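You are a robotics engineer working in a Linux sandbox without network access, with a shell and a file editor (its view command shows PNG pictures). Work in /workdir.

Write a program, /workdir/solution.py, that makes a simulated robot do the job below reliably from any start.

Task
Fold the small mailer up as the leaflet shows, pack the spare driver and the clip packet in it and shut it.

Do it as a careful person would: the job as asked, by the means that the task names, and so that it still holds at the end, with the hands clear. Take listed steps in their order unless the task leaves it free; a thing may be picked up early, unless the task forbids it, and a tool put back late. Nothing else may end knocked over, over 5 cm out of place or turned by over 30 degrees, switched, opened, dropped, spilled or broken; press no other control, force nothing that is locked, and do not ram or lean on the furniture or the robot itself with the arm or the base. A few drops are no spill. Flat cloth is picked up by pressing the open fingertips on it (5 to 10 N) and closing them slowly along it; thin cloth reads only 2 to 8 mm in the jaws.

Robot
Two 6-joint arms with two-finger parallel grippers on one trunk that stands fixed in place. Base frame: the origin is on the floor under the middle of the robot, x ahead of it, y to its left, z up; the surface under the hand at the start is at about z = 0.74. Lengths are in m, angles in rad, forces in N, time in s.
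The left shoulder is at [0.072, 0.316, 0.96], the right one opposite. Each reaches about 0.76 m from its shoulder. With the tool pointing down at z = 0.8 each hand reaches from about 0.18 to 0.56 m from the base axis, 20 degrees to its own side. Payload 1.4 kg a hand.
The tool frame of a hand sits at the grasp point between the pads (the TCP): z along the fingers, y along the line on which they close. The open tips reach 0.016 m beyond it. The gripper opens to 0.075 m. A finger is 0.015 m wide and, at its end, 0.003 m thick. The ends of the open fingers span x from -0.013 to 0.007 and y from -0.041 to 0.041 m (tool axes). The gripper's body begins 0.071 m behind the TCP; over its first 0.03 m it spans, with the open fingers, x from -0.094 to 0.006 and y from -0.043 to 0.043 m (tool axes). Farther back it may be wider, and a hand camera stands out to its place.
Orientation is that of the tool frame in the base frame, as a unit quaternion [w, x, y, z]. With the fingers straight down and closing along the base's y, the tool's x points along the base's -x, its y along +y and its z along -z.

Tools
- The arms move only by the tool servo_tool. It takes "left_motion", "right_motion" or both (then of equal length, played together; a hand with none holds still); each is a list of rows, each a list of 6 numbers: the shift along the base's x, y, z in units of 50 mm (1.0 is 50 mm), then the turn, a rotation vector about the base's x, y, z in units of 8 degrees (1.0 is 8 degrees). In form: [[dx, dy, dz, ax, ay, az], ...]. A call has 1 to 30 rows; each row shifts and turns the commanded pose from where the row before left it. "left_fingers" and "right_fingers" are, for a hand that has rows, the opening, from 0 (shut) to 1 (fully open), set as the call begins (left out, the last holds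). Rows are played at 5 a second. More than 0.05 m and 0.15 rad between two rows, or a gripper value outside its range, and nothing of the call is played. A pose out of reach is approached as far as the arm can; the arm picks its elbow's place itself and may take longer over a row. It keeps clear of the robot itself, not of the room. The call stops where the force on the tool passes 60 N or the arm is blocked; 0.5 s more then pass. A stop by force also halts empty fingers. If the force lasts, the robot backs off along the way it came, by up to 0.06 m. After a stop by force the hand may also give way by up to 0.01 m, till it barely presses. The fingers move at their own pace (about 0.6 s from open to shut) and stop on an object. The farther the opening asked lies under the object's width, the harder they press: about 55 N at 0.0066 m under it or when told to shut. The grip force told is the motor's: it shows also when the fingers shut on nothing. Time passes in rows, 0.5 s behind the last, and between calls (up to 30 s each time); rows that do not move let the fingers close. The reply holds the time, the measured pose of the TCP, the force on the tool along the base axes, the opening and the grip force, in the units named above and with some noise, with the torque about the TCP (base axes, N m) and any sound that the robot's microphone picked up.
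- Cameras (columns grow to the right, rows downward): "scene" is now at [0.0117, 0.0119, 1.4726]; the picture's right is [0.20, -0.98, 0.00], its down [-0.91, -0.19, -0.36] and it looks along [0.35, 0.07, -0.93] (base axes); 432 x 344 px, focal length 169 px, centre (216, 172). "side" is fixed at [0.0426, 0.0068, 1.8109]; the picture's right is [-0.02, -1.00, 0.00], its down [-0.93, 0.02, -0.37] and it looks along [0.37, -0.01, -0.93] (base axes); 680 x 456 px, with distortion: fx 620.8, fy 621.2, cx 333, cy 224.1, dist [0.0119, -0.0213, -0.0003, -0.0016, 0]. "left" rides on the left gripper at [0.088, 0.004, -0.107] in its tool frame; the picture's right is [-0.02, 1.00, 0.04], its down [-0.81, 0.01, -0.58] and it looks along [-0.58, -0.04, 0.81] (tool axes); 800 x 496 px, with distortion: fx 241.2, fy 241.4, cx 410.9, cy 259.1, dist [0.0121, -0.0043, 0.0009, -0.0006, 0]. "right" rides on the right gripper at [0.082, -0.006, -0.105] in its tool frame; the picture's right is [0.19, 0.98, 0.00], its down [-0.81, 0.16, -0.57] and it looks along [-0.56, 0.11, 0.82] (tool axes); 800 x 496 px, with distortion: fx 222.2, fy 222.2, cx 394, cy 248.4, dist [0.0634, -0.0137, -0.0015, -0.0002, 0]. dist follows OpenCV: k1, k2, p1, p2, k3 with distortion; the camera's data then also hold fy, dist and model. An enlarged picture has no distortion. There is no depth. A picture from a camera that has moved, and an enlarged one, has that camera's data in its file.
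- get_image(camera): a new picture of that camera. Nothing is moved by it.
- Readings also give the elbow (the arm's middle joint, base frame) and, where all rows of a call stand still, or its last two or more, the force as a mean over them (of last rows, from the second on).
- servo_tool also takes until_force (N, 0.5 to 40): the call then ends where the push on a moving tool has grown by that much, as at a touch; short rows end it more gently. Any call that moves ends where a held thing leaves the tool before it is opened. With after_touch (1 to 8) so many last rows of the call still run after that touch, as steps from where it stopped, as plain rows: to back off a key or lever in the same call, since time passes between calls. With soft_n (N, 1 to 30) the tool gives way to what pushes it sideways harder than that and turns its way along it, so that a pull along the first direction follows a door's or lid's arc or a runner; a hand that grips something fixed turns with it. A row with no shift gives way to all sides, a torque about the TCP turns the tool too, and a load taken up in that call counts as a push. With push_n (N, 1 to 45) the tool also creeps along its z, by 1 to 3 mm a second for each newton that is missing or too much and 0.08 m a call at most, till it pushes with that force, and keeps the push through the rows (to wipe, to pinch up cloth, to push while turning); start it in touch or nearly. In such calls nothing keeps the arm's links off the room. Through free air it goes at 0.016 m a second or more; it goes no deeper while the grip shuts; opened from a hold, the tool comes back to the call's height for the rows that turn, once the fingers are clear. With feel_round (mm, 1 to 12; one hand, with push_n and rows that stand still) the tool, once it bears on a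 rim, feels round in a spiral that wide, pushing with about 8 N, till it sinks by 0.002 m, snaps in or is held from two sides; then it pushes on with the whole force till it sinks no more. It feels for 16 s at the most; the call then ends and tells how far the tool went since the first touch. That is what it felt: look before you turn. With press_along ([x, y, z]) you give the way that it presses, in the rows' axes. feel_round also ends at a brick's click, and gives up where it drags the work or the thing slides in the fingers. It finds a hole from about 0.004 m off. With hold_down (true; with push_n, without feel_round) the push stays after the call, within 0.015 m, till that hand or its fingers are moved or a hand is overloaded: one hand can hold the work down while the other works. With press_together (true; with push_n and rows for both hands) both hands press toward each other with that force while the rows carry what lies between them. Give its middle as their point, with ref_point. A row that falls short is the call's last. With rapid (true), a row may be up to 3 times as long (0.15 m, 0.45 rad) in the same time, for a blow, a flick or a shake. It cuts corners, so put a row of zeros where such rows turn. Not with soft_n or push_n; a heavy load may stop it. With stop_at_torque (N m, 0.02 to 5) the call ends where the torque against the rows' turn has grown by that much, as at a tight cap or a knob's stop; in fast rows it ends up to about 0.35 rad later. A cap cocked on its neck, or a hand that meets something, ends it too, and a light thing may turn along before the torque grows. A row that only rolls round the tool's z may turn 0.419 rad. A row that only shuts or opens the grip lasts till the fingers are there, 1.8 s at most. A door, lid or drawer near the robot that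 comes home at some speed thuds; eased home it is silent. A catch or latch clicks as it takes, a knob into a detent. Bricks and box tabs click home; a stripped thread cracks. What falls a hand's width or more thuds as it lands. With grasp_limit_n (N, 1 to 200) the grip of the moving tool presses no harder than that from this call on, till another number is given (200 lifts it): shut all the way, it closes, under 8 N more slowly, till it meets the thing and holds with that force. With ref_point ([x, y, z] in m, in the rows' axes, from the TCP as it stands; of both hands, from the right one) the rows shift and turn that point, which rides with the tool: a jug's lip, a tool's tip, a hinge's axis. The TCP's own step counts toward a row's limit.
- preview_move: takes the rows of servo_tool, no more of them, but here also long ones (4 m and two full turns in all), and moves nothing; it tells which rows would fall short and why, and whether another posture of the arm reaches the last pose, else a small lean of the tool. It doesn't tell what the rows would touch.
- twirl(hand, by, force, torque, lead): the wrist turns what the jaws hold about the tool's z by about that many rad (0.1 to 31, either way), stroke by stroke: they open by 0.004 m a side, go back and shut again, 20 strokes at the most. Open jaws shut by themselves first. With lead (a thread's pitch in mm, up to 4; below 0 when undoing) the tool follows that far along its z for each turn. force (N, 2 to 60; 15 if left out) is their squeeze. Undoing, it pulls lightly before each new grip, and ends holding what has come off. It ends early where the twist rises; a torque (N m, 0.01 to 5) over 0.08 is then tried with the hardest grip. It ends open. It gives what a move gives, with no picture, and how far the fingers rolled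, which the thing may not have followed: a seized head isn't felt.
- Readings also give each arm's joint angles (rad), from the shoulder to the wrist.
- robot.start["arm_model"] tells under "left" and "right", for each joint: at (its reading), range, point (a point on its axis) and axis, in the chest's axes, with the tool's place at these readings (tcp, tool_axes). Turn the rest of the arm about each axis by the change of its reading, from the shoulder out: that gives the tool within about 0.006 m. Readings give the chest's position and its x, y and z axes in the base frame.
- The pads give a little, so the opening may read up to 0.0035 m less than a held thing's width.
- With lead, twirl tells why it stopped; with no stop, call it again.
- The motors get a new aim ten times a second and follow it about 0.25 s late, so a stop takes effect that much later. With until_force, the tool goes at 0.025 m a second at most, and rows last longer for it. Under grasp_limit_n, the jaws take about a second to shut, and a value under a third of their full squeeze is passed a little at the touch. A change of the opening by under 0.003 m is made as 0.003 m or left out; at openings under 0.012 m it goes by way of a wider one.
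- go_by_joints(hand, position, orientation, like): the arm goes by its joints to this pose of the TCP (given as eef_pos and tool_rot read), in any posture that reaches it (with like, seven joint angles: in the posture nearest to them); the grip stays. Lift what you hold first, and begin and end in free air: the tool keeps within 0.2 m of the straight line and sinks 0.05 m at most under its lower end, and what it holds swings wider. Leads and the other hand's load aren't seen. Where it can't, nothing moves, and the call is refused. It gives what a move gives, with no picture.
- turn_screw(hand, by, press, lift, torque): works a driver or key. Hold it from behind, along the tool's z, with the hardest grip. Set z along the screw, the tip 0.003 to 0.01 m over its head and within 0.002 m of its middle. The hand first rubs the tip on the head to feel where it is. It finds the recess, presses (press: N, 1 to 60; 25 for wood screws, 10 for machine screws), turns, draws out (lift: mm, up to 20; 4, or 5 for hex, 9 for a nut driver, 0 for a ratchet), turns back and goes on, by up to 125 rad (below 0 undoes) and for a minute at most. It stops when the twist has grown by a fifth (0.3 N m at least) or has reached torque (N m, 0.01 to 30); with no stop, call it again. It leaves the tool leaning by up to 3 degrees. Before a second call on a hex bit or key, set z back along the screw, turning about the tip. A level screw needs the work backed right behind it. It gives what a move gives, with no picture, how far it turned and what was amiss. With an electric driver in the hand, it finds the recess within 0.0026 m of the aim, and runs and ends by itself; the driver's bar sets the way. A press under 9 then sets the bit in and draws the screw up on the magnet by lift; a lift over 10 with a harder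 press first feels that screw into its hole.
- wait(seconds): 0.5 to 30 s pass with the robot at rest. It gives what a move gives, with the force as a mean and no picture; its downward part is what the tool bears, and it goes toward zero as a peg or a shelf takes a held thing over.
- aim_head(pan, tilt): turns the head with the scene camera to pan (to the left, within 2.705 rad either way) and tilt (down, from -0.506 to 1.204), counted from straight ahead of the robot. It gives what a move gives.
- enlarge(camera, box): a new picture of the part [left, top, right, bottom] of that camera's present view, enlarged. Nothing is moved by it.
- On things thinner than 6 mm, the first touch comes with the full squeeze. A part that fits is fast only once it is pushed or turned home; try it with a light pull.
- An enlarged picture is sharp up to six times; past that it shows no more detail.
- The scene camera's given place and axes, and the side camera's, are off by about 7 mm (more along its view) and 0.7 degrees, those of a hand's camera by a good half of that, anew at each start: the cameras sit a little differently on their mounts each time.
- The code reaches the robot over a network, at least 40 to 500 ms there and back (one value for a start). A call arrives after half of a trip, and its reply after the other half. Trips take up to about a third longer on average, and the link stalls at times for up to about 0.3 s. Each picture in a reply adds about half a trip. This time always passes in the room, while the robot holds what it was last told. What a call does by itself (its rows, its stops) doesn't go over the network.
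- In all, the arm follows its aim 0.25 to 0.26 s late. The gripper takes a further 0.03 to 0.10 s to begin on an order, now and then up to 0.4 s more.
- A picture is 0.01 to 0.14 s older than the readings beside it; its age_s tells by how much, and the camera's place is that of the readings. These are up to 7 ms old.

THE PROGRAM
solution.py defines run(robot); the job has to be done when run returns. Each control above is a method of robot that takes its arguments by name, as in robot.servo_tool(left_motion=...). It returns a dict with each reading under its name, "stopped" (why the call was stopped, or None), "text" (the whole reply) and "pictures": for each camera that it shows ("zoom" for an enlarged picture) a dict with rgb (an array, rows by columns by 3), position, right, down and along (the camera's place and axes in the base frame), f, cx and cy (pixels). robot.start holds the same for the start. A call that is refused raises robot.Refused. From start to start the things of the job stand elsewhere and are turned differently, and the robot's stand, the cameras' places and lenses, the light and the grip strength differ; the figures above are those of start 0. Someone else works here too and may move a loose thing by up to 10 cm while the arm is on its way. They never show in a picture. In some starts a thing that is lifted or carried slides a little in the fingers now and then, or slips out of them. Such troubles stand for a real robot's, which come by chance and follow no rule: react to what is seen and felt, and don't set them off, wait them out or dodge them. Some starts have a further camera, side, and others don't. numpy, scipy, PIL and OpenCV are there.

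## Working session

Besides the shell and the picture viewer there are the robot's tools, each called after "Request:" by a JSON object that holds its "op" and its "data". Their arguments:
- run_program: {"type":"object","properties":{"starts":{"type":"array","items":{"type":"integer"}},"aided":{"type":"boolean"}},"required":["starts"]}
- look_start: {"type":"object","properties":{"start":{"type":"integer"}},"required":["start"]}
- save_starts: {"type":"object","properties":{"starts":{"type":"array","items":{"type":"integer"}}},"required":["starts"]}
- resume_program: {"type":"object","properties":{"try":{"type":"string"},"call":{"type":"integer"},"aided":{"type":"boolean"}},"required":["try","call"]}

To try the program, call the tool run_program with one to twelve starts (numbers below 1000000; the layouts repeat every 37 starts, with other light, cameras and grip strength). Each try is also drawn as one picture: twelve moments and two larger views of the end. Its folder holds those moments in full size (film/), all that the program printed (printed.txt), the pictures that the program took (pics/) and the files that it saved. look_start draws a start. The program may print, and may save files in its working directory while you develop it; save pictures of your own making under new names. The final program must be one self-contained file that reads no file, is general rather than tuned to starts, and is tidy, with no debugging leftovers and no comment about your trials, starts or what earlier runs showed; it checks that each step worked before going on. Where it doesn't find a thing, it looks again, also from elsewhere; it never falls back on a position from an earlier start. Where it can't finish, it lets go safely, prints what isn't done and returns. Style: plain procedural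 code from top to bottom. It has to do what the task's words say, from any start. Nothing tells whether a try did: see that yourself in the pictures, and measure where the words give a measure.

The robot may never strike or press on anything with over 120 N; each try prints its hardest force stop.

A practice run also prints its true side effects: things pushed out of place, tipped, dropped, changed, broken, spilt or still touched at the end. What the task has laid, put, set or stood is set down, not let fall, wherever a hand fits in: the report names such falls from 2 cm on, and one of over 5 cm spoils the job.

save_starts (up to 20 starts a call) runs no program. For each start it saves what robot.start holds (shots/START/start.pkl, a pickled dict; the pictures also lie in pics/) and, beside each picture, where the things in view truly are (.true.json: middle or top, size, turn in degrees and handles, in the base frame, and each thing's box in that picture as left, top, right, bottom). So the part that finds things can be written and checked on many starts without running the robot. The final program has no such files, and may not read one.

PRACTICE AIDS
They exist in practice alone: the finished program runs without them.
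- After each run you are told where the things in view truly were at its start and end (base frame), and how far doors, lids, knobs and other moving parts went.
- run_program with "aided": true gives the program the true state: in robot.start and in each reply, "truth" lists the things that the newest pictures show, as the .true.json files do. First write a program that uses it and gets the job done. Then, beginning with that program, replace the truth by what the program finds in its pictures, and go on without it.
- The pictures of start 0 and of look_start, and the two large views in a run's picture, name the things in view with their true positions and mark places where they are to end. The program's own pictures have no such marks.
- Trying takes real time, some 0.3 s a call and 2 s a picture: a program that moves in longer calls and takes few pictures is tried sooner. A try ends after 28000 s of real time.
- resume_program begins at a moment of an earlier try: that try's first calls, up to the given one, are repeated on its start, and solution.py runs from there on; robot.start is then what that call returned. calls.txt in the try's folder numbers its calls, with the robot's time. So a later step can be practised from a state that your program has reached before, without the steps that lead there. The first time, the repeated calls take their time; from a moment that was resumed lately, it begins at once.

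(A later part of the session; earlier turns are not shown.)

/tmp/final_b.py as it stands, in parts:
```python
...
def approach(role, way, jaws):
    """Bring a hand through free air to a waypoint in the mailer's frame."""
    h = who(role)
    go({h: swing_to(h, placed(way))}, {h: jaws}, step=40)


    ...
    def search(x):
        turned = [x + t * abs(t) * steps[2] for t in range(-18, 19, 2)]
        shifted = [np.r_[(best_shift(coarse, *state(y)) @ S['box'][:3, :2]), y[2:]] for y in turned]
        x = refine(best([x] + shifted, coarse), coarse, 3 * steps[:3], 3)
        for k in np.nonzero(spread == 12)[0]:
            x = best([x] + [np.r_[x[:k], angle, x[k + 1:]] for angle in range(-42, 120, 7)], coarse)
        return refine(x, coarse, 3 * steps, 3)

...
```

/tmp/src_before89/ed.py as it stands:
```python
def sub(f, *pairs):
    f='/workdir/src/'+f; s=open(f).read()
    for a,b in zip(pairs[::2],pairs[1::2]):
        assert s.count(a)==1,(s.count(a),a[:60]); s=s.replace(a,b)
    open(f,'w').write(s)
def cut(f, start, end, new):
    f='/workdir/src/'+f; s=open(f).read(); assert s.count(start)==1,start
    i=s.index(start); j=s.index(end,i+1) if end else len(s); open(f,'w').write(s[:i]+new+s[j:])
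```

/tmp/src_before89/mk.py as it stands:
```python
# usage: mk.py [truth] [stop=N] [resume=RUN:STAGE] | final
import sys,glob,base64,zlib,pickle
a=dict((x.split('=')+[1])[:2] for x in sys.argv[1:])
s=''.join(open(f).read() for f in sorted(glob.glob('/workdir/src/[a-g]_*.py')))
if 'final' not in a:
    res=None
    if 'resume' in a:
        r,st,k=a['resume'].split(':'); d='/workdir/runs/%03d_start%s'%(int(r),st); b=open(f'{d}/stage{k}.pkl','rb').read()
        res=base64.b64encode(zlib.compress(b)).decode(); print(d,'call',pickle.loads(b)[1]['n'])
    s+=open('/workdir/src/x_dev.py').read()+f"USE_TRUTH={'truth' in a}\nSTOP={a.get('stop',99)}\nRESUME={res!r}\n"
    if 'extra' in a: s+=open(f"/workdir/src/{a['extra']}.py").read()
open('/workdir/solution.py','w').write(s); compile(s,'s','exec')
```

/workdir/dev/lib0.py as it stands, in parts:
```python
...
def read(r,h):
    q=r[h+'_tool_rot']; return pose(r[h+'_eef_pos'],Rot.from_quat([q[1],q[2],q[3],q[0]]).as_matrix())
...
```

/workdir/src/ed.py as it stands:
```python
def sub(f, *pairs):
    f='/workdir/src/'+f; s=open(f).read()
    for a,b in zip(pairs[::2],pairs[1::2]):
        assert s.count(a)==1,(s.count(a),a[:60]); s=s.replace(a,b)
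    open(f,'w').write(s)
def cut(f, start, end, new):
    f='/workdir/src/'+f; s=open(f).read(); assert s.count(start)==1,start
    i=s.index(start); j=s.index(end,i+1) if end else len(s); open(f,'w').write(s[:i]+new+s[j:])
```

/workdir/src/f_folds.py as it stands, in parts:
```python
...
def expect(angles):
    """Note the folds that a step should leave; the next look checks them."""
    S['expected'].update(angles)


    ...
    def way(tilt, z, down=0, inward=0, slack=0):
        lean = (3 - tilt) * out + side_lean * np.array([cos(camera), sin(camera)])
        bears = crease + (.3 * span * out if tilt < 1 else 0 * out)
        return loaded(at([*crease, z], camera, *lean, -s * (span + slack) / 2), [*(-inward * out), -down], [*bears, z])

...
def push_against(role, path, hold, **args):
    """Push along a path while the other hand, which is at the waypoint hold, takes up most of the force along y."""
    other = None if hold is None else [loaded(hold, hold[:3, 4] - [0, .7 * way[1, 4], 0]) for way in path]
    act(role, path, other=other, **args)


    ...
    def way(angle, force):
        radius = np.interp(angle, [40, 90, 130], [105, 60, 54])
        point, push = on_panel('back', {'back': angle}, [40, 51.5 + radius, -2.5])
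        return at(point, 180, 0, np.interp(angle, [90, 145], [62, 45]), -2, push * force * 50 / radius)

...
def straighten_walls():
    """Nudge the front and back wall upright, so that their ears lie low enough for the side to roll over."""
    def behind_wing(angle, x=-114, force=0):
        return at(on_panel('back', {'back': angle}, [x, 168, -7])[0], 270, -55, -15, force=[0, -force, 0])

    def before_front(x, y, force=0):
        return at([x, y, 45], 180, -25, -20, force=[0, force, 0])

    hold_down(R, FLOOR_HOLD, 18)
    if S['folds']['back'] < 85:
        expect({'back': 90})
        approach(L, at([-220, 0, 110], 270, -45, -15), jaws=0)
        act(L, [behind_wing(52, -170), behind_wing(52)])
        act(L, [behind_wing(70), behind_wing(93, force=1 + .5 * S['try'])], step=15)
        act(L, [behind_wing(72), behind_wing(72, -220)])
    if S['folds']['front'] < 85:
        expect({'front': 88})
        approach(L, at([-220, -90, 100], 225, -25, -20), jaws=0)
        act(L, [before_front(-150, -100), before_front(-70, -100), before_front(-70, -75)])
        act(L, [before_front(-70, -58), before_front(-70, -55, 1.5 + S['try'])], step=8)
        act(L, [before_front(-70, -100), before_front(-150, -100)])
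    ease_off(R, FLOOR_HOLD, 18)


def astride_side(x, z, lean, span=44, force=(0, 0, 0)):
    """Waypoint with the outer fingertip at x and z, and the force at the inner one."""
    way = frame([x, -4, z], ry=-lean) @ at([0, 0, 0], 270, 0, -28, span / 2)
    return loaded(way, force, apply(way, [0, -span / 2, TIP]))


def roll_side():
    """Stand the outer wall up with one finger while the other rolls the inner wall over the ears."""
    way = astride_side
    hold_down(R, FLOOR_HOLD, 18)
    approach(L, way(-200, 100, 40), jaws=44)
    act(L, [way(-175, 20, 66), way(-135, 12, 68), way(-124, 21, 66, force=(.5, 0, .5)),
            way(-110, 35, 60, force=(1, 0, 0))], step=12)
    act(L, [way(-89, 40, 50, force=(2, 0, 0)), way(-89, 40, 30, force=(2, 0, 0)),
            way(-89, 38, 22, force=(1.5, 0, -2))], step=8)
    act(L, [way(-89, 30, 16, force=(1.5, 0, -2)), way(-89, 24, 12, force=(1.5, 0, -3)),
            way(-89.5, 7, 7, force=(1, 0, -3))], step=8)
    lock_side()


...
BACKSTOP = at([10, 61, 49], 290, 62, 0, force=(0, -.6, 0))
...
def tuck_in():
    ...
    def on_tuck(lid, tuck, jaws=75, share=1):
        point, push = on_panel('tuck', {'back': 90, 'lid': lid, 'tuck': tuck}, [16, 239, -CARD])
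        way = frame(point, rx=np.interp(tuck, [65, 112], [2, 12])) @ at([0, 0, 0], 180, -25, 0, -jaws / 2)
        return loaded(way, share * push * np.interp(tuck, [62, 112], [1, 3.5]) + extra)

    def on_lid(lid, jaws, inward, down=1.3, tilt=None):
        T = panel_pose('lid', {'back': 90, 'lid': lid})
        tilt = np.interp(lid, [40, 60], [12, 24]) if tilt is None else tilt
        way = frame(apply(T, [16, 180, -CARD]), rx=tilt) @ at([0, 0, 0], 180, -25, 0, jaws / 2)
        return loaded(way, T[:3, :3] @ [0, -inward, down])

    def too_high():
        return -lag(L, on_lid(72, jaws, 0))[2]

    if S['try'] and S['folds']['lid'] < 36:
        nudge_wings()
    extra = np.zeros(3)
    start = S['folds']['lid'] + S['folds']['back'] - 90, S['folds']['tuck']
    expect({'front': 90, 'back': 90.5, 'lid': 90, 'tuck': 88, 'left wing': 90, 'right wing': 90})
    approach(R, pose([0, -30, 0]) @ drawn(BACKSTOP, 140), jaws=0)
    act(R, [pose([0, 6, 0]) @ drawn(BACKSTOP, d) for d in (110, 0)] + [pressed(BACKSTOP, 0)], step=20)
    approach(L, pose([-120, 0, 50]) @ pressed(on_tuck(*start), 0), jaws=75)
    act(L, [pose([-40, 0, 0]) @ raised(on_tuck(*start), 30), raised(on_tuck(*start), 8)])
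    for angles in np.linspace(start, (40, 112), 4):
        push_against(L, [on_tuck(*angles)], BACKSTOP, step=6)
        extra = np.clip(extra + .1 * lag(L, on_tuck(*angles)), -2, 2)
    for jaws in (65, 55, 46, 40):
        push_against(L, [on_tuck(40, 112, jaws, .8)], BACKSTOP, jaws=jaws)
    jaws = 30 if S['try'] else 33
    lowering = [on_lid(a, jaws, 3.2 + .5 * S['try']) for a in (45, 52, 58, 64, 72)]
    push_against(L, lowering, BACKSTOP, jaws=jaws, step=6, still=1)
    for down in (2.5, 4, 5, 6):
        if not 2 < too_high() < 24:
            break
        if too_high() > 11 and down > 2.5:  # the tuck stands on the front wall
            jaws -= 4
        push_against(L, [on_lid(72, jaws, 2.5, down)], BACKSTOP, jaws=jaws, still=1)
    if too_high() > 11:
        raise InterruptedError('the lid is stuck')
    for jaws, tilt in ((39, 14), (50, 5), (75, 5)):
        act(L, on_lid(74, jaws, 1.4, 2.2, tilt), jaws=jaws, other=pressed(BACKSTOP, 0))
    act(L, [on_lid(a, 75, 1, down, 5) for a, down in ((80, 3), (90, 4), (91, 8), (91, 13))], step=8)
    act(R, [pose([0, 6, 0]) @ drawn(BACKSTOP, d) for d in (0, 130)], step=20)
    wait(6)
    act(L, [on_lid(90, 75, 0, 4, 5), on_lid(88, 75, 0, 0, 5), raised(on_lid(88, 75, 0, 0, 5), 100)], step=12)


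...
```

```bash
cd /workdir; python3 - <<'E'
import re,glob
for f in sorted(glob.glob('runs/09[79]_*/log.txt')+glob.glob('runs/101_*/log.txt')):
    A={}; out=[]
    g=lambda: 'b%s l%s w%s'%tuple(A.get(k,0) for k in('back','lid','Rwing'))
    for l in open(f):
        w=l.split()
        if l.startswith('. '):
            for k,v in re.findall(r'(\w+)=(-?\d+)',l): A[k]=int(v)
            if w[2]=='straighten_walls+13': out.append(re.search(r'e\([^)]*\)',l)[0]+g())
            if w[2]=='roll_side+5': out.append(re.search(r'e\([^)]*\)',l)[0]+g()); break
        if l.startswith('> ') and w[2]=='roll_side': out.append('> '+g()+' f%s'%A['front'])
    print(f.split('/')[-2][-3:],*out)
E
```

```text
104 e(4 -2 -4)b93 l1 w7 > b93 l1 w1 f88 e(2 2 0)b93 l1 w1
105 e(3 -3 -3)b92 l0 w10 > b92 l0 w1 f89 e(1 1 2)b92 l0 w1
106 e(1 -1 -4)b93 l-1 w8 > b93 l-1 w1 f91 e(1 -0 1)b93 l-1 w1
107 e(2 -0 -6)b92 l1 w8 > b92 l1 w1 f86 e(-1 -0 2)b92 l1 w1
108 e(2 -2 -5)b91 l1 w10 > b88 l1 w1 f91 e(-0 0 0)b83 l1 w1
109 e(2 -1 -4)b91 l1 w7 > b91 l1 w1 f86 e(0 2 3)b91 l1 w1
t73 e(2 -1 -5)b91 l1 w11 > b89 l1 w1 f90 e(-1 -0 -4)b89 l1 w1
t86 e(1 -0 -7)b88 l4 w11 > b88 l1 w1 f85 e(-1 1 -0)b84 l1 w1
210 e(2 -1 -5)b91 l1 w10 > b91 l1 w1 f90 e(-1 1 1)b91 l1 w1
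212 e(0 -3 -2)b93 l2 w8 > b93 l2 w1 f90 e(-1 12 2)b88 l2 w1
213 e(2 -2 -4)b92 l-1 w10 > b92 l-1 w1 f87 e(0 -0 0)b92 l-1 w1
214 e(1 -2 -3)b92 l1 w9 > b90 l1 w1 f88 e(1 0 1)b90 l1 w1
221 e(2 -1 -7)b90 l1 w12 > b90 l1 w1 f87 e(1 -1 0)b89 l1 w1
228 e(2 -1 -5)b92 l1 w9 > b90 l1 w1 f90 e(1 0 1)b90 l1 w1
229 e(2 -1 -5)b92 l-1 w8 > b92 l-1 w1 f86 e(-0 1 1)b92 l-1 w1
230 e(2 -2 -5)b92 l1 w9 > b89 l1 w1 f87 e(-0 1 2)b89 l1 w1
232 e(2 -1 -4)b92 l1 w9 > b92 l1 w1 f87 e(1 1 1)b92 l1 w1
233 e(3 0 -6)b91 l-1 w8 > b91 l-1 w1 f86 e(2 3 -1)b91 l-1 w1
235 e(1 -4 -3)b93 l-1 w10 > b93 l-1 w1 f91 e(1 11 3)b80 l-1 w6
236 e(1 -1 -6)b91 l1 w9 > b91 l1 w1 f89 e(1 1 -1)b91 l1 w1
321 e(2 -1 -6)b92 l1 w9 > b92 l1 w1 f90 e(1 2 1)b90 l1 w1
327
329 e(1 -5 -4)b93 l2 w10 > b93 l2 w1 f90 e(27 30 1)b88 l2 w1
```

```bash
cd /workdir; python3 - <<'E'
exec(open('/workdir/src/ed.py').read())
sub('f_folds.py','''    """Nudge the front and back wall upright, so that their ears lie low enough for the side to roll over."""''',
'''    """Nudge the front and back wall upright, so that their ears lie low enough for the side to roll over.
    The back wall mustn't go past upright, or the lid's wing stands in the side's way."""''',
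"expect({'back': 90})\n        approach(L, at([-220, 0, 110]","expect({'back': 88})\n        approach(L, at([-220, 0, 110]",
"behind_wing(93, force","behind_wing(90, force",
'''    act(L, [way(-175, 20, 66), way(-135, 12, 68), way(-124, 21, 66, force=(.5, 0, .5)),
            way(-110, 35, 60, force=(1, 0, 0))], step=12)
''','''    act(L, [way(-175, 20, 66), way(-135, 12, 68), way(-124, 21, 66, force=(.5, 0, .5)), halfway], step=12)
    if norm(lag(L, halfway)) > 15 + 15 * S['try']:
        raise InterruptedError('the side has caught on the wing')
''','''    way = astride_side
    hold_down''','''    way, halfway = astride_side, astride_side(-110, 35, 60, force=(1, 0, 0))
    hold_down''')
E
cat > dev/tuck2.py <<'E'
import re,sys,glob
for f in sorted(sum([glob.glob(f'/workdir/runs/{p}/log.txt') for p in sys.argv[1:]],[])):
    A={}; step=None; out=[]
    for l in open(f):
        w=l.split()
        if l.startswith('> '): step=w[2]
        if l.startswith('. '):
            for k,v in re.findall(r'(\w+)=(-?\d+)',l): A[k]=int(v)
            if step=='tuck_in' and w[2].startswith('push_ag'):
                e=re.search(r'e\((-?\d+) (-?\d+) (-?\d+)\)',l); b=re.search(r'box\(-?\d+ (-?\d+)',l); g=float(re.search(r'\)g([\d.]+)',l)[1])
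                if g<43: out.append('%d/%d(%s,%s%s)'%(A['lid'],A['tuck'],e[2],e[3],' b'+b[1] if b and abs(int(b[1]))>1 else ''))
    if out: print(f.split('/')[-2][-3:],*out)
E
python3 dev/tuck2.py '09[479]_*' '101_*'
```

```text
t22 40/116(2,1) 62/112(5,11) 68/108(2,5) 73/103(-0,-1)
rt3 38/116(4,4) 62/110(4,11) 68/106(2,5 b2) 80/98(-6,-9 b-2)
t88 36/119(4,2) 60/122(9,11) 66/118(6,5) 74/113(0,-5)
t90 39/121(4,1) 62/115(6,10 b2) 66/112(4,5 b2) 72/107(0,-1)
t99 41/118(1,1) 65/110(3,8) 65/110(2,7) 71/104(-1,1)
104 39/119(4,2) 66/110(2,6) 70/106(-0,1)
105 40/118(2,2 b-2) 64/112(2,8 b-2) 68/110(1,4 b-2) 72/106(-2,-1 b-2)
106 38/116(3,1) 63/116(6,8) 67/113(4,4) 76/101(-2,-5)
107 35/119(4,2) 59/122(8,11) 67/118(4,2) 73/115(2,-3)
108 38/122(4,2 b-2) 59/120(7,13) 67/112(3,4) 76/105(-2,-6)
109 38/118(2,1) 62/115(5,10) 67/111(3,4) 73/107(0,-2)
t73 38/117(1,1) 57/117(10,16 b2) 63/112(6,9 b2) 71/106(2,1 b2)
t86 35/116(4,2) 56/124(11,17) 62/120(7,10) 68/117(4,4) 74/110(-1,-2) 91/88(3,-1 b-4) 91/88(11,2 b-7) 91/88(-0,-6 b-7) 91/88(3,-0 b-3) 91/88(15,6 b-10) 91/88(-0,-6 b-10) 91/88(3,0 b-4) 91/88(17,8 b-13) 91/88(-2,-7 b-13)
210 36/121(4,2 b-2) 56/127(12,14) 64/123(7,6) 71/120(4,-1)
212 35/119(6,2) 59/126(10,12) 64/123(7,7) 72/120(2,-1 b-2)
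213 39/118(2,1 b-2) 61/114(5,12) 66/111(2,7) 72/106(-1,0)
214 39/117(2,2 b-2) 62/117(7,11) 64/114(5,8) 70/110(2,2)
221 39/113(2,1) 62/113(6,10 b2) 64/111(4,8) 69/107(2,2) 77/100(-4,-7 b-2)
228 31/120(7,1) 56/130(13,13 b-2) 60/130(10,10 b-2) 67/126(5,3 b-3) 73/122(-0,-3 b-5)
229 37/120(3,1) 62/116(4,10) 65/114(3,6) 71/109(-0,0)
230 39/116(2,3) 66/105(3,7 b2) 72/103(-1,0)
232 40/118(3,1 b-2) 65/114(3,7 b-2) 68/112(2,5 b-2) 74/108(-1,-2 b-2)
233 39/119(1,-1) 61/119(6,9) 65/119(4,6) 71/115(1,-0)
235 35/117(3,1) 58/127(11,14) 63/125(8,8) 70/122(4,2)
236 40/119(3,1) 64/114(4,9) 67/112(3,5) 72/107(-0,-1)
321 41/116(2,1 b2) 61/111(7,13 b4) 65/107(5,8 b4) 78/99(-3,-7)
329 36/120(4,2 b-3) 57/128(12,13 b-2) 63/126(9,7 b-2) 70/123(5,1 b-2)
```

```bash
cd /workdir; python3 - <<'E'
exec(open('/workdir/src/ed.py').read())
sub('f_folds.py','''        return -lag(L, on_lid(72, jaws, 0))[2]
''','''        return -lag(L, on_lid(72, jaws, 0))[2]

    def too_far_in():
        """How far the fingers have slid toward the lid's crease. An overfolded tuck loses its spring."""
        way, crease = on_lid(72, jaws, 0), np.array([16, 51.5, 58])
        return norm(way[:3, 5] - crease) - norm(way[:3, 5] - lag(L, way) - crease)
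''',"np.linspace(start, (40, 112), 4)","np.linspace(start, (40, 109), 4)","on_tuck(40, 112, jaws, .8)","on_tuck(40, 109, jaws, .8)",
'''    lowering = [on_lid(a, jaws, 3.2 + .5 * S['try']) for a in (45, 52, 58, 64, 72)]
    push_against(L, lowering, BACKSTOP, jaws=jaws, step=6, still=1)
''','''    inward = most = 3.2 + .5 * S['try']
    for lid in (45, 50, 55, 60, 66, 72):
        push_against(L, [on_lid(lid, jaws, inward)], BACKSTOP, jaws=jaws, step=6)
        inward = np.clip(inward - .25 * (too_far_in() - 1.2), .5, most)
''',"on_lid(72, jaws, 2.5, down)","on_lid(72, jaws, min(inward, 2.5), down)","on_lid(74, jaws, 1.4, 2.2, tilt)","on_lid(74, jaws, min(inward, 1.4), 2.2, tilt)")
E
python3 src/mk.py; timeout 550 python3 src/t_dry.py 268 0 2>&1 | tail -12 | cut -c1-200
```

```text
carry_mailer carry_mailer+13 {'HIT left left wing': -25, 'HIT left lid': -25, 'HIT left tuck': -28}
square_wing hold_down+5 {'HIT left lid': -3}
square_wing hold_down+8 {'HIT left lid': -3}
square_wing ease_off+2 {'HIT left lid': -3}
square_wing hold_down+5 {'HIT right lid': -3}
square_wing hold_down+8 {'HIT right lid': -3}
square_wing ease_off+2 {'HIT right lid': -3}
390 (np.float64(327.0310879784515), np.float64(51.0), 'raise_side') (np.float64(291.9766076771758), np.float64(122.72340970588482), 'fold_back_wall')
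```

Request:
{"op": "run_program", "data": {"starts": [327,329,321,228,210,212,235,221,108,3,9], "aided": true}}

```text
start 327: the program ran to its end; ended at 1429 s after 581 calls; force stops 0; side effects: none; picture: runs/107_start327/film.png
truly, at the start (base frame, m): small mailer middle [0.442, -0.066, 0.747], turned -103.0 degrees; spare driver middle [0.384, 0.377, 0.754], turned -57.0 degrees; small mailer inside top [0.446, -0.067, 0.748], turned -103.0 degrees; clip packet middle [0.483, -0.384, 0.753], turned -95.0 degrees; small mailer right front ear middle [0.341, -0.154, 0.747], turned to -0.0 degrees (shut 90.0, open 0.0); small mailer right wall top middle [0.409, -0.213, 0.747], turned to -0.0 degrees (shut 90.0, open 0.0); small mailer right outer wall middle [0.416, -0.181, 0.747], turned to -0.0 degrees (shut 90.0, open 0.0); small mailer right inner wall middle [0.402, -0.243, 0.747], turned to -0.0 degrees (shut 90.0, open 0.0); small mailer left front ear middle [0.388, 0.056, 0.747], turned to -0.0 degrees (shut 90.0, open 0.0); small mailer front wall middle [0.364, -0.049, 0.747], turned to 0.0 degrees (shut 90.0, open 0.0); small mailer right back ear middle [0.496, -0.188, 0.747], turned to 0.0 degrees (shut 90.0, open 0.0); small mailer left wall top middle [0.475, 0.08, 0.747], turned to -0.0 degrees (shut 90.0, open 0.0); small mailer left inner wall middle [0.482, 0.111, 0.747], turned to -0.0 degrees (shut 90.0, open 0.0); small mailer left outer wall middle [0.468, 0.048, 0.747], turned to -0.0 degrees (shut 90.0, open 0.0); small mailer back wall middle [0.521, -0.084, 0.747], turned to -0.0 degrees (shut 90.0, open 0.0); small mailer right lid wing middle [0.576, -0.197, 0.747], turned to 0.0 degrees (shut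 90.0, open 0.0)
truly, at the end (base frame, m): small mailer middle [0.413, 0.005, 0.747], turned -91.0 degrees; spare driver middle [0.431, 0.001, 0.757], turned -88.0 degrees; small mailer inside top [0.417, 0.005, 0.748], turned -91.0 degrees; clip packet middle [0.429, 0.003, 0.773], turned 91.0 degrees; small mailer left wall top middle [0.414, 0.09, 0.805], turned to 84.4 degrees (shut 90.0, open 0.0); small mailer left front ear middle [0.384, 0.09, 0.775], turned to 89.4 degrees (shut 90.0, open 0.0); small mailer right wall top middle [0.411, -0.08, 0.805], turned to 83.0 degrees (shut 90.0, open 0.0); small mailer left outer wall middle [0.414, 0.093, 0.776], turned to 89.5 degrees (shut 90.0, open 0.0); small mailer left inner wall middle [0.414, 0.086, 0.777], turned to 94.9 degrees (shut 90.0, open 0.0); small mailer left lid wing middle [0.415, 0.082, 0.781], turned to 89.0 degrees (shut 90.0, open 0.0); small mailer right front ear middle [0.382, -0.08, 0.775], turned to 89.4 degrees (shut 90.0, open 0.0); small mailer right outer wall middle [0.411, -0.084, 0.776], turned to 89.6 degrees (shut 90.0, open 0.0); small mailer left back ear middle [0.442, 0.089, 0.774], turned to 89.5 degrees (shut 90.0, open 0.0); small mailer right inner wall middle [0.411, -0.077, 0.777], turned to 96.2 degrees (shut 90.0, open 0.0); small mailer right lid wing middle [0.413, -0.073, 0.781], turned to 89.0 degrees (shut 90.0, open 0.0); small mailer lid middle [0.413, 0.005, 0.802], turned to 91.5 degrees (shut 90.0, open 0.0)
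truly, parts that move: small mailer right front ear turns from 90 (shut) to 0 (open) degrees: -0 at the start, -56.9 to 150.6 on the way, 89.4 at the end; small mailer right wall top turns from 90 (shut) to 0 (open) degrees: -0 at the start, -0 to 98.8 on the way, 83 at the end; small mailer right outer wall turns from 90 (shut) to 0 (open) degrees: -0 at the start, -0.1 to 90.5 on the way, 89.6 at the end; small mailer right inner wall turns from 90 (shut) to 0 (open) degrees: -0 at the start, -0.1 to 111.2 on the way, 96.2 at the end; small mailer left front ear turns from 90 (shut) to 0 (open) degrees: -0 at the start, -50.8 to 153.6 on the way, 89.4 at the end; small mailer front wall turns from 90 (shut) to 0 (open) degrees: 0 at the start, 0 to 154.4 on the way, 89.3 at the end; small mailer right back ear turns from 90 (shut) to 0 (open) degrees: 0 at the start, -24.8 to 148.7 on the way, 89.5 at the end; small mailer left wall top turns from 90 (shut) to 0 (open) degrees: -0 at the start, -0 to 99.1 on the way, 84.4 at the end

start 329: the program ran to its end; ended at 1393 s after 616 calls; force stops 0; side effects: none; picture: runs/107_start329/film.png
truly, at the start (base frame, m): small mailer middle [0.463, -0.103, 0.751], turned 138.0 degrees; spare driver middle [0.517, -0.371, 0.759], turned -140.0 degrees; small mailer inside top [0.461, -0.106, 0.753], turned 138.0 degrees; clip packet middle [0.43, 0.157, 0.758], turned 5.0 degrees; small mailer tuck flap middle [0.305, -0.276, 0.751], turned to -0.0 degrees (shut 90.0, open 0.0); small mailer lid middle [0.356, -0.221, 0.751], turned to -0.0 degrees (shut 90.0, open 0.0); small mailer left lid wing middle [0.428, -0.287, 0.751], turned to 0.0 degrees (shut 90.0, open 0.0); small mailer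 right lid wing middle [0.283, -0.155, 0.751], turned to 0.0 degrees (shut 90.0, open 0.0); small mailer back wall middle [0.409, -0.163, 0.751], turned to -0.0 degrees (shut 90.0, open 0.0); small mailer left back ear middle [0.489, -0.234, 0.751], turned to 0.0 degrees (shut 90.0, open 0.0); small mailer right back ear middle [0.331, -0.089, 0.751], turned to 0.0 degrees (shut 90.0, open 0.0); small mailer left outer wall middle [0.55, -0.182, 0.751], turned to -0.0 degrees (shut 90.0, open 0.0); small mailer left wall top middle [0.574, -0.204, 0.751], turned to -0.0 degrees (shut 90.0, open 0.0); small mailer right outer wall middle [0.376, -0.024, 0.751], turned to -0.0 degrees (shut 90.0, open 0.0); small mailer left inner wall middle [0.597, -0.225, 0.751], turned to -0.0 degrees (shut 90.0, open 0.0); small mailer right wall top middle [0.353, -0.002, 0.751], turned to -0.0 degrees (shut 90.0, open 0.0)
truly, at the end (base frame, m): small mailer middle [0.41, -0.002, 0.751], turned -90.0 degrees; spare driver middle [0.426, -0.001, 0.762], turned -88.0 degrees; small mailer inside top [0.414, -0.002, 0.753], turned -90.0 degrees; clip packet middle [0.426, -0.006, 0.779], turned -89.0 degrees; small mailer right wall top middle [0.41, -0.087, 0.81], turned to 80.2 degrees (shut 90.0, open 0.0); small mailer left wall top middle [0.41, 0.083, 0.81], turned to 83.0 degrees (shut 90.0, open 0.0); small mailer right front ear middle [0.381, -0.087, 0.779], turned to 89.4 degrees (shut 90.0, open 0.0); small mailer left front ear middle [0.381, 0.083, 0.779], turned to 89.4 degrees (shut 90.0, open 0.0); small mailer right outer wall middle [0.41, -0.091, 0.78], turned to 89.6 degrees (shut 90.0, open 0.0); small mailer left outer wall middle [0.41, 0.086, 0.78],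 turned to 89.6 degrees (shut 90.0, open 0.0); small mailer right inner wall middle [0.41, -0.084, 0.782], turned to 99.0 degrees (shut 90.0, open 0.0); small mailer left inner wall middle [0.41, 0.079, 0.782], turned to 96.2 degrees (shut 90.0, open 0.0); small mailer right lid wing middle [0.411, -0.079, 0.786], turned to 89.0 degrees (shut 90.0, open 0.0); small mailer left lid wing middle [0.411, 0.075, 0.786], turned to 89.0 degrees (shut 90.0, open 0.0); small mailer right back ear middle [0.439, -0.087, 0.778], turned to 89.5 degrees (shut 90.0, open 0.0); small mailer left back ear middle [0.438, 0.083, 0.778], turned to 89.5 degrees (shut 90.0, open 0.0)
truly, parts that move: small mailer tuck flap turns from 90 (shut) to 0 (open) degrees: -0 at the start, -0 to 119.1 on the way, 88.1 at the end; small mailer lid turns from 90 (shut) to 0 (open) degrees: -0 at the start, -7.3 to 91.4 on the way, 91.4 at the end; small mailer left lid wing turns from 90 (shut) to 0 (open) degrees: 0 at the start, -8.2 to 172 on the way, 89 at the end; small mailer right lid wing turns from 90 (shut) to 0 (open) degrees: 0 at the start, -1.5 to 172 on the way, 89 at the end; small mailer back wall turns from 90 (shut) to 0 (open) degrees: -0 at the start, -0 to 159.2 on the way, 91.2 at the end; small mailer left back ear turns from 90 (shut) to 0 (open) degrees: 0 at the start, -71.8 to 153 on the way, 89.5 at the end; small mailer right back ear turns from 90 (shut) to 0 (open) degrees: 0 at the start, -73 to 149.7 on the way, 89.5 at the end; small mailer left outer wall turns from 90 (shut) to 0 (open) degrees: -0 at the start, -0.1 to 90.4 on the way, 89.6 at the end

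start 321: the program ran to its end; ended at 1369 s after 624 calls; force stops 0; side effects: none; picture: runs/107_start321/film.png
truly, at the start (base frame, m): small mailer middle [0.531, 0.122, 0.733], turned 17.0 degrees; spare driver middle [0.545, -0.057, 0.742], turned -150.0 degrees; small mailer inside top [0.53, 0.126, 0.735], turned 17.0 degrees; clip packet middle [0.412, 0.477, 0.74], turned -145.0 degrees; small mailer left lid wing middle [0.39, 0.245, 0.733], turned to 0.0 degrees (shut 90.0, open 0.0); small mailer tuck flap middle [0.461, 0.346, 0.733], turned to -0.0 degrees (shut 90.0, open 0.0); small mailer lid middle [0.483, 0.274, 0.733], turned to -0.0 degrees (shut 90.0, open 0.0); small mailer left back ear middle [0.405, 0.165, 0.733], turned to 0.0 degrees (shut 90.0, open 0.0); small mailer back wall middle [0.507, 0.199, 0.733], turned to -0.0 degrees (shut 90.0, open 0.0); small mailer right lid wing middle [0.577, 0.304, 0.733], turned to 0.0 degrees (shut 90.0, open 0.0); small mailer left outer wall middle [0.419, 0.087, 0.733], turned to -0.0 degrees (shut 90.0, open 0.0); small mailer left wall top middle [0.388, 0.077, 0.733], turned to -0.0 degrees (shut 90.0, open 0.0); small mailer left inner wall middle [0.358, 0.068, 0.733], turned to -0.0 degrees (shut 90.0, open 0.0); small mailer right back ear middle [0.61, 0.23, 0.733], turned to 0.0 degrees (shut 90.0, open 0.0); small mailer left front ear middle [0.452, 0.014, 0.733], turned to -0.0 degrees (shut 90.0, open 0.0); small mailer right outer wall middle [0.643, 0.157, 0.733], turned to -0.0 degrees (shut 90.0, open 0.0)
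truly, at the end (base frame, m): small mailer middle [0.461, 0.006, 0.733], turned -88.0 degrees; spare driver middle [0.475, 0.002, 0.745], turned 91.0 degrees; small mailer inside top [0.465, 0.006, 0.735], turned -88.0 degrees; clip packet middle [0.471, 0.0, 0.762], turned 92.0 degrees; small mailer left wall top middle [0.459, 0.091, 0.792], turned to 85.9 degrees (shut 90.0, open 0.0); small mailer left front ear middle [0.429, 0.09, 0.761], turned to 89.4 degrees (shut 90.0, open 0.0); small mailer right wall top middle [0.463, -0.08, 0.791], turned to 94.0 degrees (shut 90.0, open 0.0); small mailer right front ear middle [0.434, -0.08, 0.761], turned to 89.4 degrees (shut 90.0, open 0.0); small mailer left outer wall middle [0.459, 0.094, 0.763], turned to 89.5 degrees (shut 90.0, open 0.0); small mailer left inner wall middle [0.459, 0.087, 0.764], turned to 93.4 degrees (shut 90.0, open 0.0); small mailer right outer wall middle [0.463, -0.083, 0.763], turned to 89.5 degrees (shut 90.0, open 0.0); small mailer left lid wing middle [0.46, 0.083, 0.768], turned to 89.0 degrees (shut 90.0, open 0.0); small mailer right inner wall middle [0.463, -0.076, 0.763], turned to 85.2 degrees (shut 90.0, open 0.0); small mailer right lid wing middle [0.464, -0.067, 0.768], turned to 100.8 degrees (shut 90.0, open 0.0); small mailer left back ear middle [0.487, 0.091, 0.761], turned to 89.5 degrees (shut 90.0, open 0.0); small mailer right back ear middle [0.492, -0.079, 0.761], turned to 89.5 degrees (shut 90.0, open 0.0)
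truly, parts that move: small mailer left lid wing turns from 90 (shut) to 0 (open) degrees: 0 at the start, -0.6 to 172 on the way, 89 at the end; small mailer tuck flap turns from 90 (shut) to 0 (open) degrees: -0 at the start, -0 to 116.7 on the way, 88.1 at the end; small mailer lid turns from 90 (shut) to 0 (open) degrees: -0 at the start, -1.3 to 91.5 on the way, 91.5 at the end; small mailer left back ear turns from 90 (shut) to 0 (open) degrees: 0 at the start, -41.6 to 152.2 on the way, 89.5 at the end; small mailer back wall turns from 90 (shut) to 0 (open) degrees: -0 at the start, -0 to 152.5 on the way, 91.2 at the end; small mailer right lid wing turns from 90 (shut) to 0 (open) degrees: 0 at the start, -0.7 to 172 on the way, 100.8 at the end; small mailer left outer wall turns from 90 (shut) to 0 (open) degrees: -0 at the start, -1 to 90.4 on the way, 89.5 at the end; small mailer left wall top turns from 90 (shut) to 0 (open) degrees: -0 at the start, -0 to 99 on the way, 85.9 at the end

start 228: the program ran to its end; ended at 1422 s after 641 calls; force stops 0; side effects: none; picture: runs/107_start228/film.png
truly, at the start (base frame, m): small mailer middle [0.466, 0.007, 0.746], turned -107.0 degrees; spare driver middle [0.401, -0.362, 0.754], turned 126.0 degrees; small mailer inside top [0.47, 0.006, 0.748], turned -107.0 degrees; clip packet middle [0.589, 0.258, 0.753], turned -145.0 degrees; small mailer right front ear middle [0.359, -0.073, 0.746], turned to -0.0 degrees (shut 90.0, open 0.0); small mailer right inner wall middle [0.414, -0.167, 0.746], turned to -0.0 degrees (shut 90.0, open 0.0); small mailer right wall top middle [0.423, -0.137, 0.746], turned to -0.0 degrees (shut 90.0, open 0.0); small mailer right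 outer wall middle [0.432, -0.106, 0.746], turned to -0.0 degrees (shut 90.0, open 0.0); small mailer front wall middle [0.389, 0.03, 0.746], turned to 0.0 degrees (shut 90.0, open 0.0); small mailer right back ear middle [0.511, -0.119, 0.746], turned to 0.0 degrees (shut 90.0, open 0.0); small mailer back wall middle [0.543, -0.017, 0.746], turned to -0.0 degrees (shut 90.0, open 0.0); small mailer right lid wing middle [0.591, -0.133, 0.746], turned to 0.0 degrees (shut 90.0, open 0.0); small mailer left front ear middle [0.422, 0.132, 0.746], turned to -0.0 degrees (shut 90.0, open 0.0); small mailer left outer wall middle [0.5, 0.119, 0.746], turned to -0.0 degrees (shut 90.0, open 0.0); small mailer lid middle [0.619, -0.039, 0.746], turned to -0.0 degrees (shut 90.0, open 0.0); small mailer left back ear middle [0.573, 0.087, 0.746], turned to 0.0 degrees (shut 90.0, open 0.0)
truly, at the end (base frame, m): small mailer middle [0.414, 0.01, 0.746], turned -94.0 degrees; spare driver middle [0.428, 0.015, 0.757], turned -92.0 degrees; small mailer inside top [0.418, 0.01, 0.748], turned -94.0 degrees; clip packet middle [0.427, 0.007, 0.775], turned 88.0 degrees; small mailer left wall top middle [0.419, 0.095, 0.805], turned to 81.6 degrees (shut 90.0, open 0.0); small mailer left front ear middle [0.39, 0.097, 0.774], turned to 89.4 degrees (shut 90.0, open 0.0); small mailer right wall top middle [0.408, -0.075, 0.805], turned to 81.3 degrees (shut 90.0, open 0.0); small mailer left outer wall middle [0.42, 0.098, 0.775], turned to 89.6 degrees (shut 90.0, open 0.0); small mailer left inner wall middle [0.419, 0.091, 0.777], turned to 97.6 degrees (shut 90.0, open 0.0); small mailer right front ear middle [0.379, -0.073, 0.774], turned to 89.4 degrees (shut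 90.0, open 0.0); small mailer right outer wall middle [0.408, -0.078, 0.775], turned to 89.6 degrees (shut 90.0, open 0.0); small mailer left lid wing middle [0.42, 0.082, 0.781], turned to 103.2 degrees (shut 90.0, open 0.0); small mailer right inner wall middle [0.408, -0.071, 0.777], turned to 97.9 degrees (shut 90.0, open 0.0); small mailer left back ear middle [0.448, 0.093, 0.773], turned to 89.5 degrees (shut 90.0, open 0.0); small mailer right lid wing middle [0.41, -0.067, 0.781], turned to 90.8 degrees (shut 90.0, open 0.0); small mailer right back ear middle [0.436, -0.077, 0.773], turned to 89.5 degrees (shut 90.0, open 0.0)
truly, parts that move: small mailer right front ear turns from 90 (shut) to 0 (open) degrees: -0 at the start, -56.9 to 146.8 on the way, 89.4 at the end; small mailer right inner wall turns from 90 (shut) to 0 (open) degrees: -0 at the start, -0 to 107.7 on the way, 97.9 at the end; small mailer right wall top turns from 90 (shut) to 0 (open) degrees: -0 at the start, -0 to 99.2 on the way, 81.3 at the end; small mailer right outer wall turns from 90 (shut) to 0 (open) degrees: -0 at the start, -0.2 to 90.4 on the way, 89.6 at the end; small mailer front wall turns from 90 (shut) to 0 (open) degrees: 0 at the start, 0 to 154.3 on the way, 89.3 at the end; small mailer right back ear turns from 90 (shut) to 0 (open) degrees: 0 at the start, -35 to 151.1 on the way, 89.5 at the end; small mailer back wall turns from 90 (shut) to 0 (open) degrees: -0 at the start, -0 to 150.6 on the way, 91.2 at the end; small mailer right lid wing turns from 90 (shut) to 0 (open) degrees: 0 at the start, -1.1 to 172 on the way, 90.8 at the end

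start 210: the program ran to its end; ended at 1362 s after 621 calls; force stops 0; side effects: none; picture: runs/107_start210/film.png
truly, at the start (base frame, m): small mailer middle [0.531, 0.122, 0.733], turned 17.0 degrees; spare driver middle [0.545, -0.057, 0.742], turned -150.0 degrees; small mailer inside top [0.53, 0.126, 0.735], turned 17.0 degrees; clip packet middle [0.412, 0.477, 0.74], turned -145.0 degrees; small mailer tuck flap middle [0.461, 0.346, 0.733], turned to -0.0 degrees (shut 90.0, open 0.0); small mailer left lid wing middle [0.39, 0.245, 0.733], turned to 0.0 degrees (shut 90.0, open 0.0)
truly, at the end (base frame, m): small mailer middle [0.454, 0.005, 0.733], turned -90.0 degrees; spare driver middle [0.47, 0.001, 0.745], turned 89.0 degrees; small mailer inside top [0.458, 0.005, 0.735], turned -90.0 degrees; clip packet middle [0.468, 0.001, 0.762], turned 89.0 degrees; small mailer left wall top middle [0.454, 0.09, 0.792], turned to 82.7 degrees (shut 90.0, open 0.0); small mailer right wall top middle [0.453, -0.08, 0.792], turned to 84.8 degrees (shut 90.0, open 0.0); small mailer left front ear middle [0.424, 0.09, 0.761], turned to 89.4 degrees (shut 90.0, open 0.0); small mailer right front ear middle [0.424, -0.08, 0.761], turned to 89.4 degrees (shut 90.0, open 0.0); small mailer left outer wall middle [0.454, 0.093, 0.763], turned to 89.6 degrees (shut 90.0, open 0.0); small mailer right outer wall middle [0.453, -0.084, 0.763], turned to 89.5 degrees (shut 90.0, open 0.0); small mailer left inner wall middle [0.454, 0.086, 0.764], turned to 96.5 degrees (shut 90.0, open 0.0); small mailer right inner wall middle [0.453, -0.076, 0.764], turned to 94.5 degrees (shut 90.0, open 0.0); small mailer left lid wing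 middle [0.455, 0.082, 0.768], turned to 89.0 degrees (shut 90.0, open 0.0); small mailer right lid wing middle [0.454, -0.071, 0.768], turned to 93.7 degrees (shut 90.0, open 0.0); small mailer right back ear middle [0.482, -0.08, 0.76], turned to 89.5 degrees (shut 90.0, open 0.0); small mailer left back ear middle [0.482, 0.09, 0.76], turned to 89.5 degrees (shut 90.0, open 0.0)
truly, parts that move: small mailer tuck flap turns from 90 (shut) to 0 (open) degrees: -0 at the start, -0 to 120.7 on the way, 88.1 at the end; small mailer left lid wing turns from 90 (shut) to 0 (open) degrees: 0 at the start, -6.5 to 172 on the way, 89 at the end; small mailer lid turns from 90 (shut) to 0 (open) degrees: -0 at the start, -4.2 to 91.4 on the way, 91.4 at the end; small mailer left back ear turns from 90 (shut) to 0 (open) degrees: 0 at the start, -73.1 to 148.3 on the way, 89.5 at the end; small mailer back wall turns from 90 (shut) to 0 (open) degrees: -0 at the start, -0 to 160.1 on the way, 91.2 at the end; small mailer right lid wing turns from 90 (shut) to 0 (open) degrees: 0 at the start, -0.3 to 172 on the way, 93.7 at the end; small mailer left outer wall turns from 90 (shut) to 0 (open) degrees: -0 at the start, -0.8 to 90.5 on the way, 89.6 at the end; small mailer left wall top turns from 90 (shut) to 0 (open) degrees: -0 at the start, -0 to 98.9 on the way, 82.7 at the end

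start 212: the program ran to its end; ended at 1340 s after 642 calls; force stops 0; side effects: none; picture: runs/107_start212/film.png
truly, at the start (base frame, m): small mailer middle [0.47, -0.133, 0.747], turned 60.0 degrees; spare driver middle [0.411, 0.245, 0.754], turned -112.0 degrees; small mailer inside top [0.466, -0.131, 0.749], turned 60.0 degrees; clip packet middle [0.311, -0.319, 0.754], turned 124.0 degrees; small mailer left inner wall middle [0.38, -0.29, 0.747], turned to -0.0 degrees (shut 90.0, open 0.0); small mailer left wall top middle [0.395, -0.263, 0.747], turned to -0.0 degrees (shut 90.0, open 0.0); small mailer left outer wall middle [0.411, -0.235, 0.747], turned to -0.0 degrees (shut 90.0, open 0.0); small mailer right lid wing middle [0.38, 0.032, 0.747], turned to 0.0 degrees (shut 90.0, open 0.0); small mailer left back ear middle [0.348, -0.187, 0.747], turned to 0.0 degrees (shut 90.0, open 0.0); small mailer tuck flap middle [0.266, -0.016, 0.747], turned to -0.0 degrees (shut 90.0, open 0.0); small mailer left front ear middle [0.485, -0.265, 0.747], turned to -0.0 degrees (shut 90.0, open 0.0); small mailer lid middle [0.331, -0.053, 0.747], turned to -0.0 degrees (shut 90.0, open 0.0); small mailer right back ear middle [0.454, 0.0, 0.747], turned to 0.0 degrees (shut 90.0, open 0.0); small mailer left lid wing middle [0.282, -0.138, 0.747], turned to 0.0 degrees (shut 90.0, open 0.0); small mailer back wall middle [0.4, -0.093, 0.747], turned to -0.0 degrees (shut 90.0, open 0.0); small mailer front wall middle [0.539, -0.172, 0.747], turned to 0.0 degrees (shut 90.0, open 0.0)
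truly, at the end (base frame, m): small mailer middle [0.411, 0.001, 0.747], turned -92.0 degrees; spare driver middle [0.426, -0.001, 0.757], turned 88.0 degrees; clip packet middle [0.424, 0.002, 0.773], turned 89.0 degrees; small mailer right wall top middle [0.409, -0.084, 0.805], turned to 90.0 degrees (shut 90.0, open 0.0); small mailer left wall top middle [0.413, 0.086, 0.806], turned to 81.6 degrees (shut 90.0, open 0.0); small mailer right front ear middle [0.379, -0.083, 0.775], turned to 89.4 degrees (shut 90.0, open 0.0); small mailer right outer wall middle [0.409, -0.088, 0.776], turned to 89.5 degrees (shut 90.0, open 0.0); small mailer left front ear middle [0.384, 0.087, 0.775], turned to 89.4 degrees (shut 90.0, open 0.0); small mailer left outer wall middle [0.414, 0.089, 0.776], turned to 89.6 degrees (shut 90.0, open 0.0); small mailer right inner wall middle [0.409, -0.08, 0.777], turned to 89.3 degrees (shut 90.0, open 0.0); small mailer right lid wing middle [0.41, -0.076, 0.782], turned to 89.6 degrees (shut 90.0, open 0.0); small mailer left inner wall middle [0.413, 0.082, 0.778], turned to 97.6 degrees (shut 90.0, open 0.0); small mailer left lid wing middle [0.414, 0.078, 0.782], turned to 89.0 degrees (shut 90.0, open 0.0); small mailer left back ear middle [0.442, 0.085, 0.774], turned to 89.5 degrees (shut 90.0, open 0.0); small mailer lid middle [0.411, 0.001, 0.803], turned to 91.5 degrees (shut 90.0, open 0.0); small mailer front wall middle [0.359, 0.002, 0.776], turned to 89.3 degrees (shut 90.0, open 0.0)
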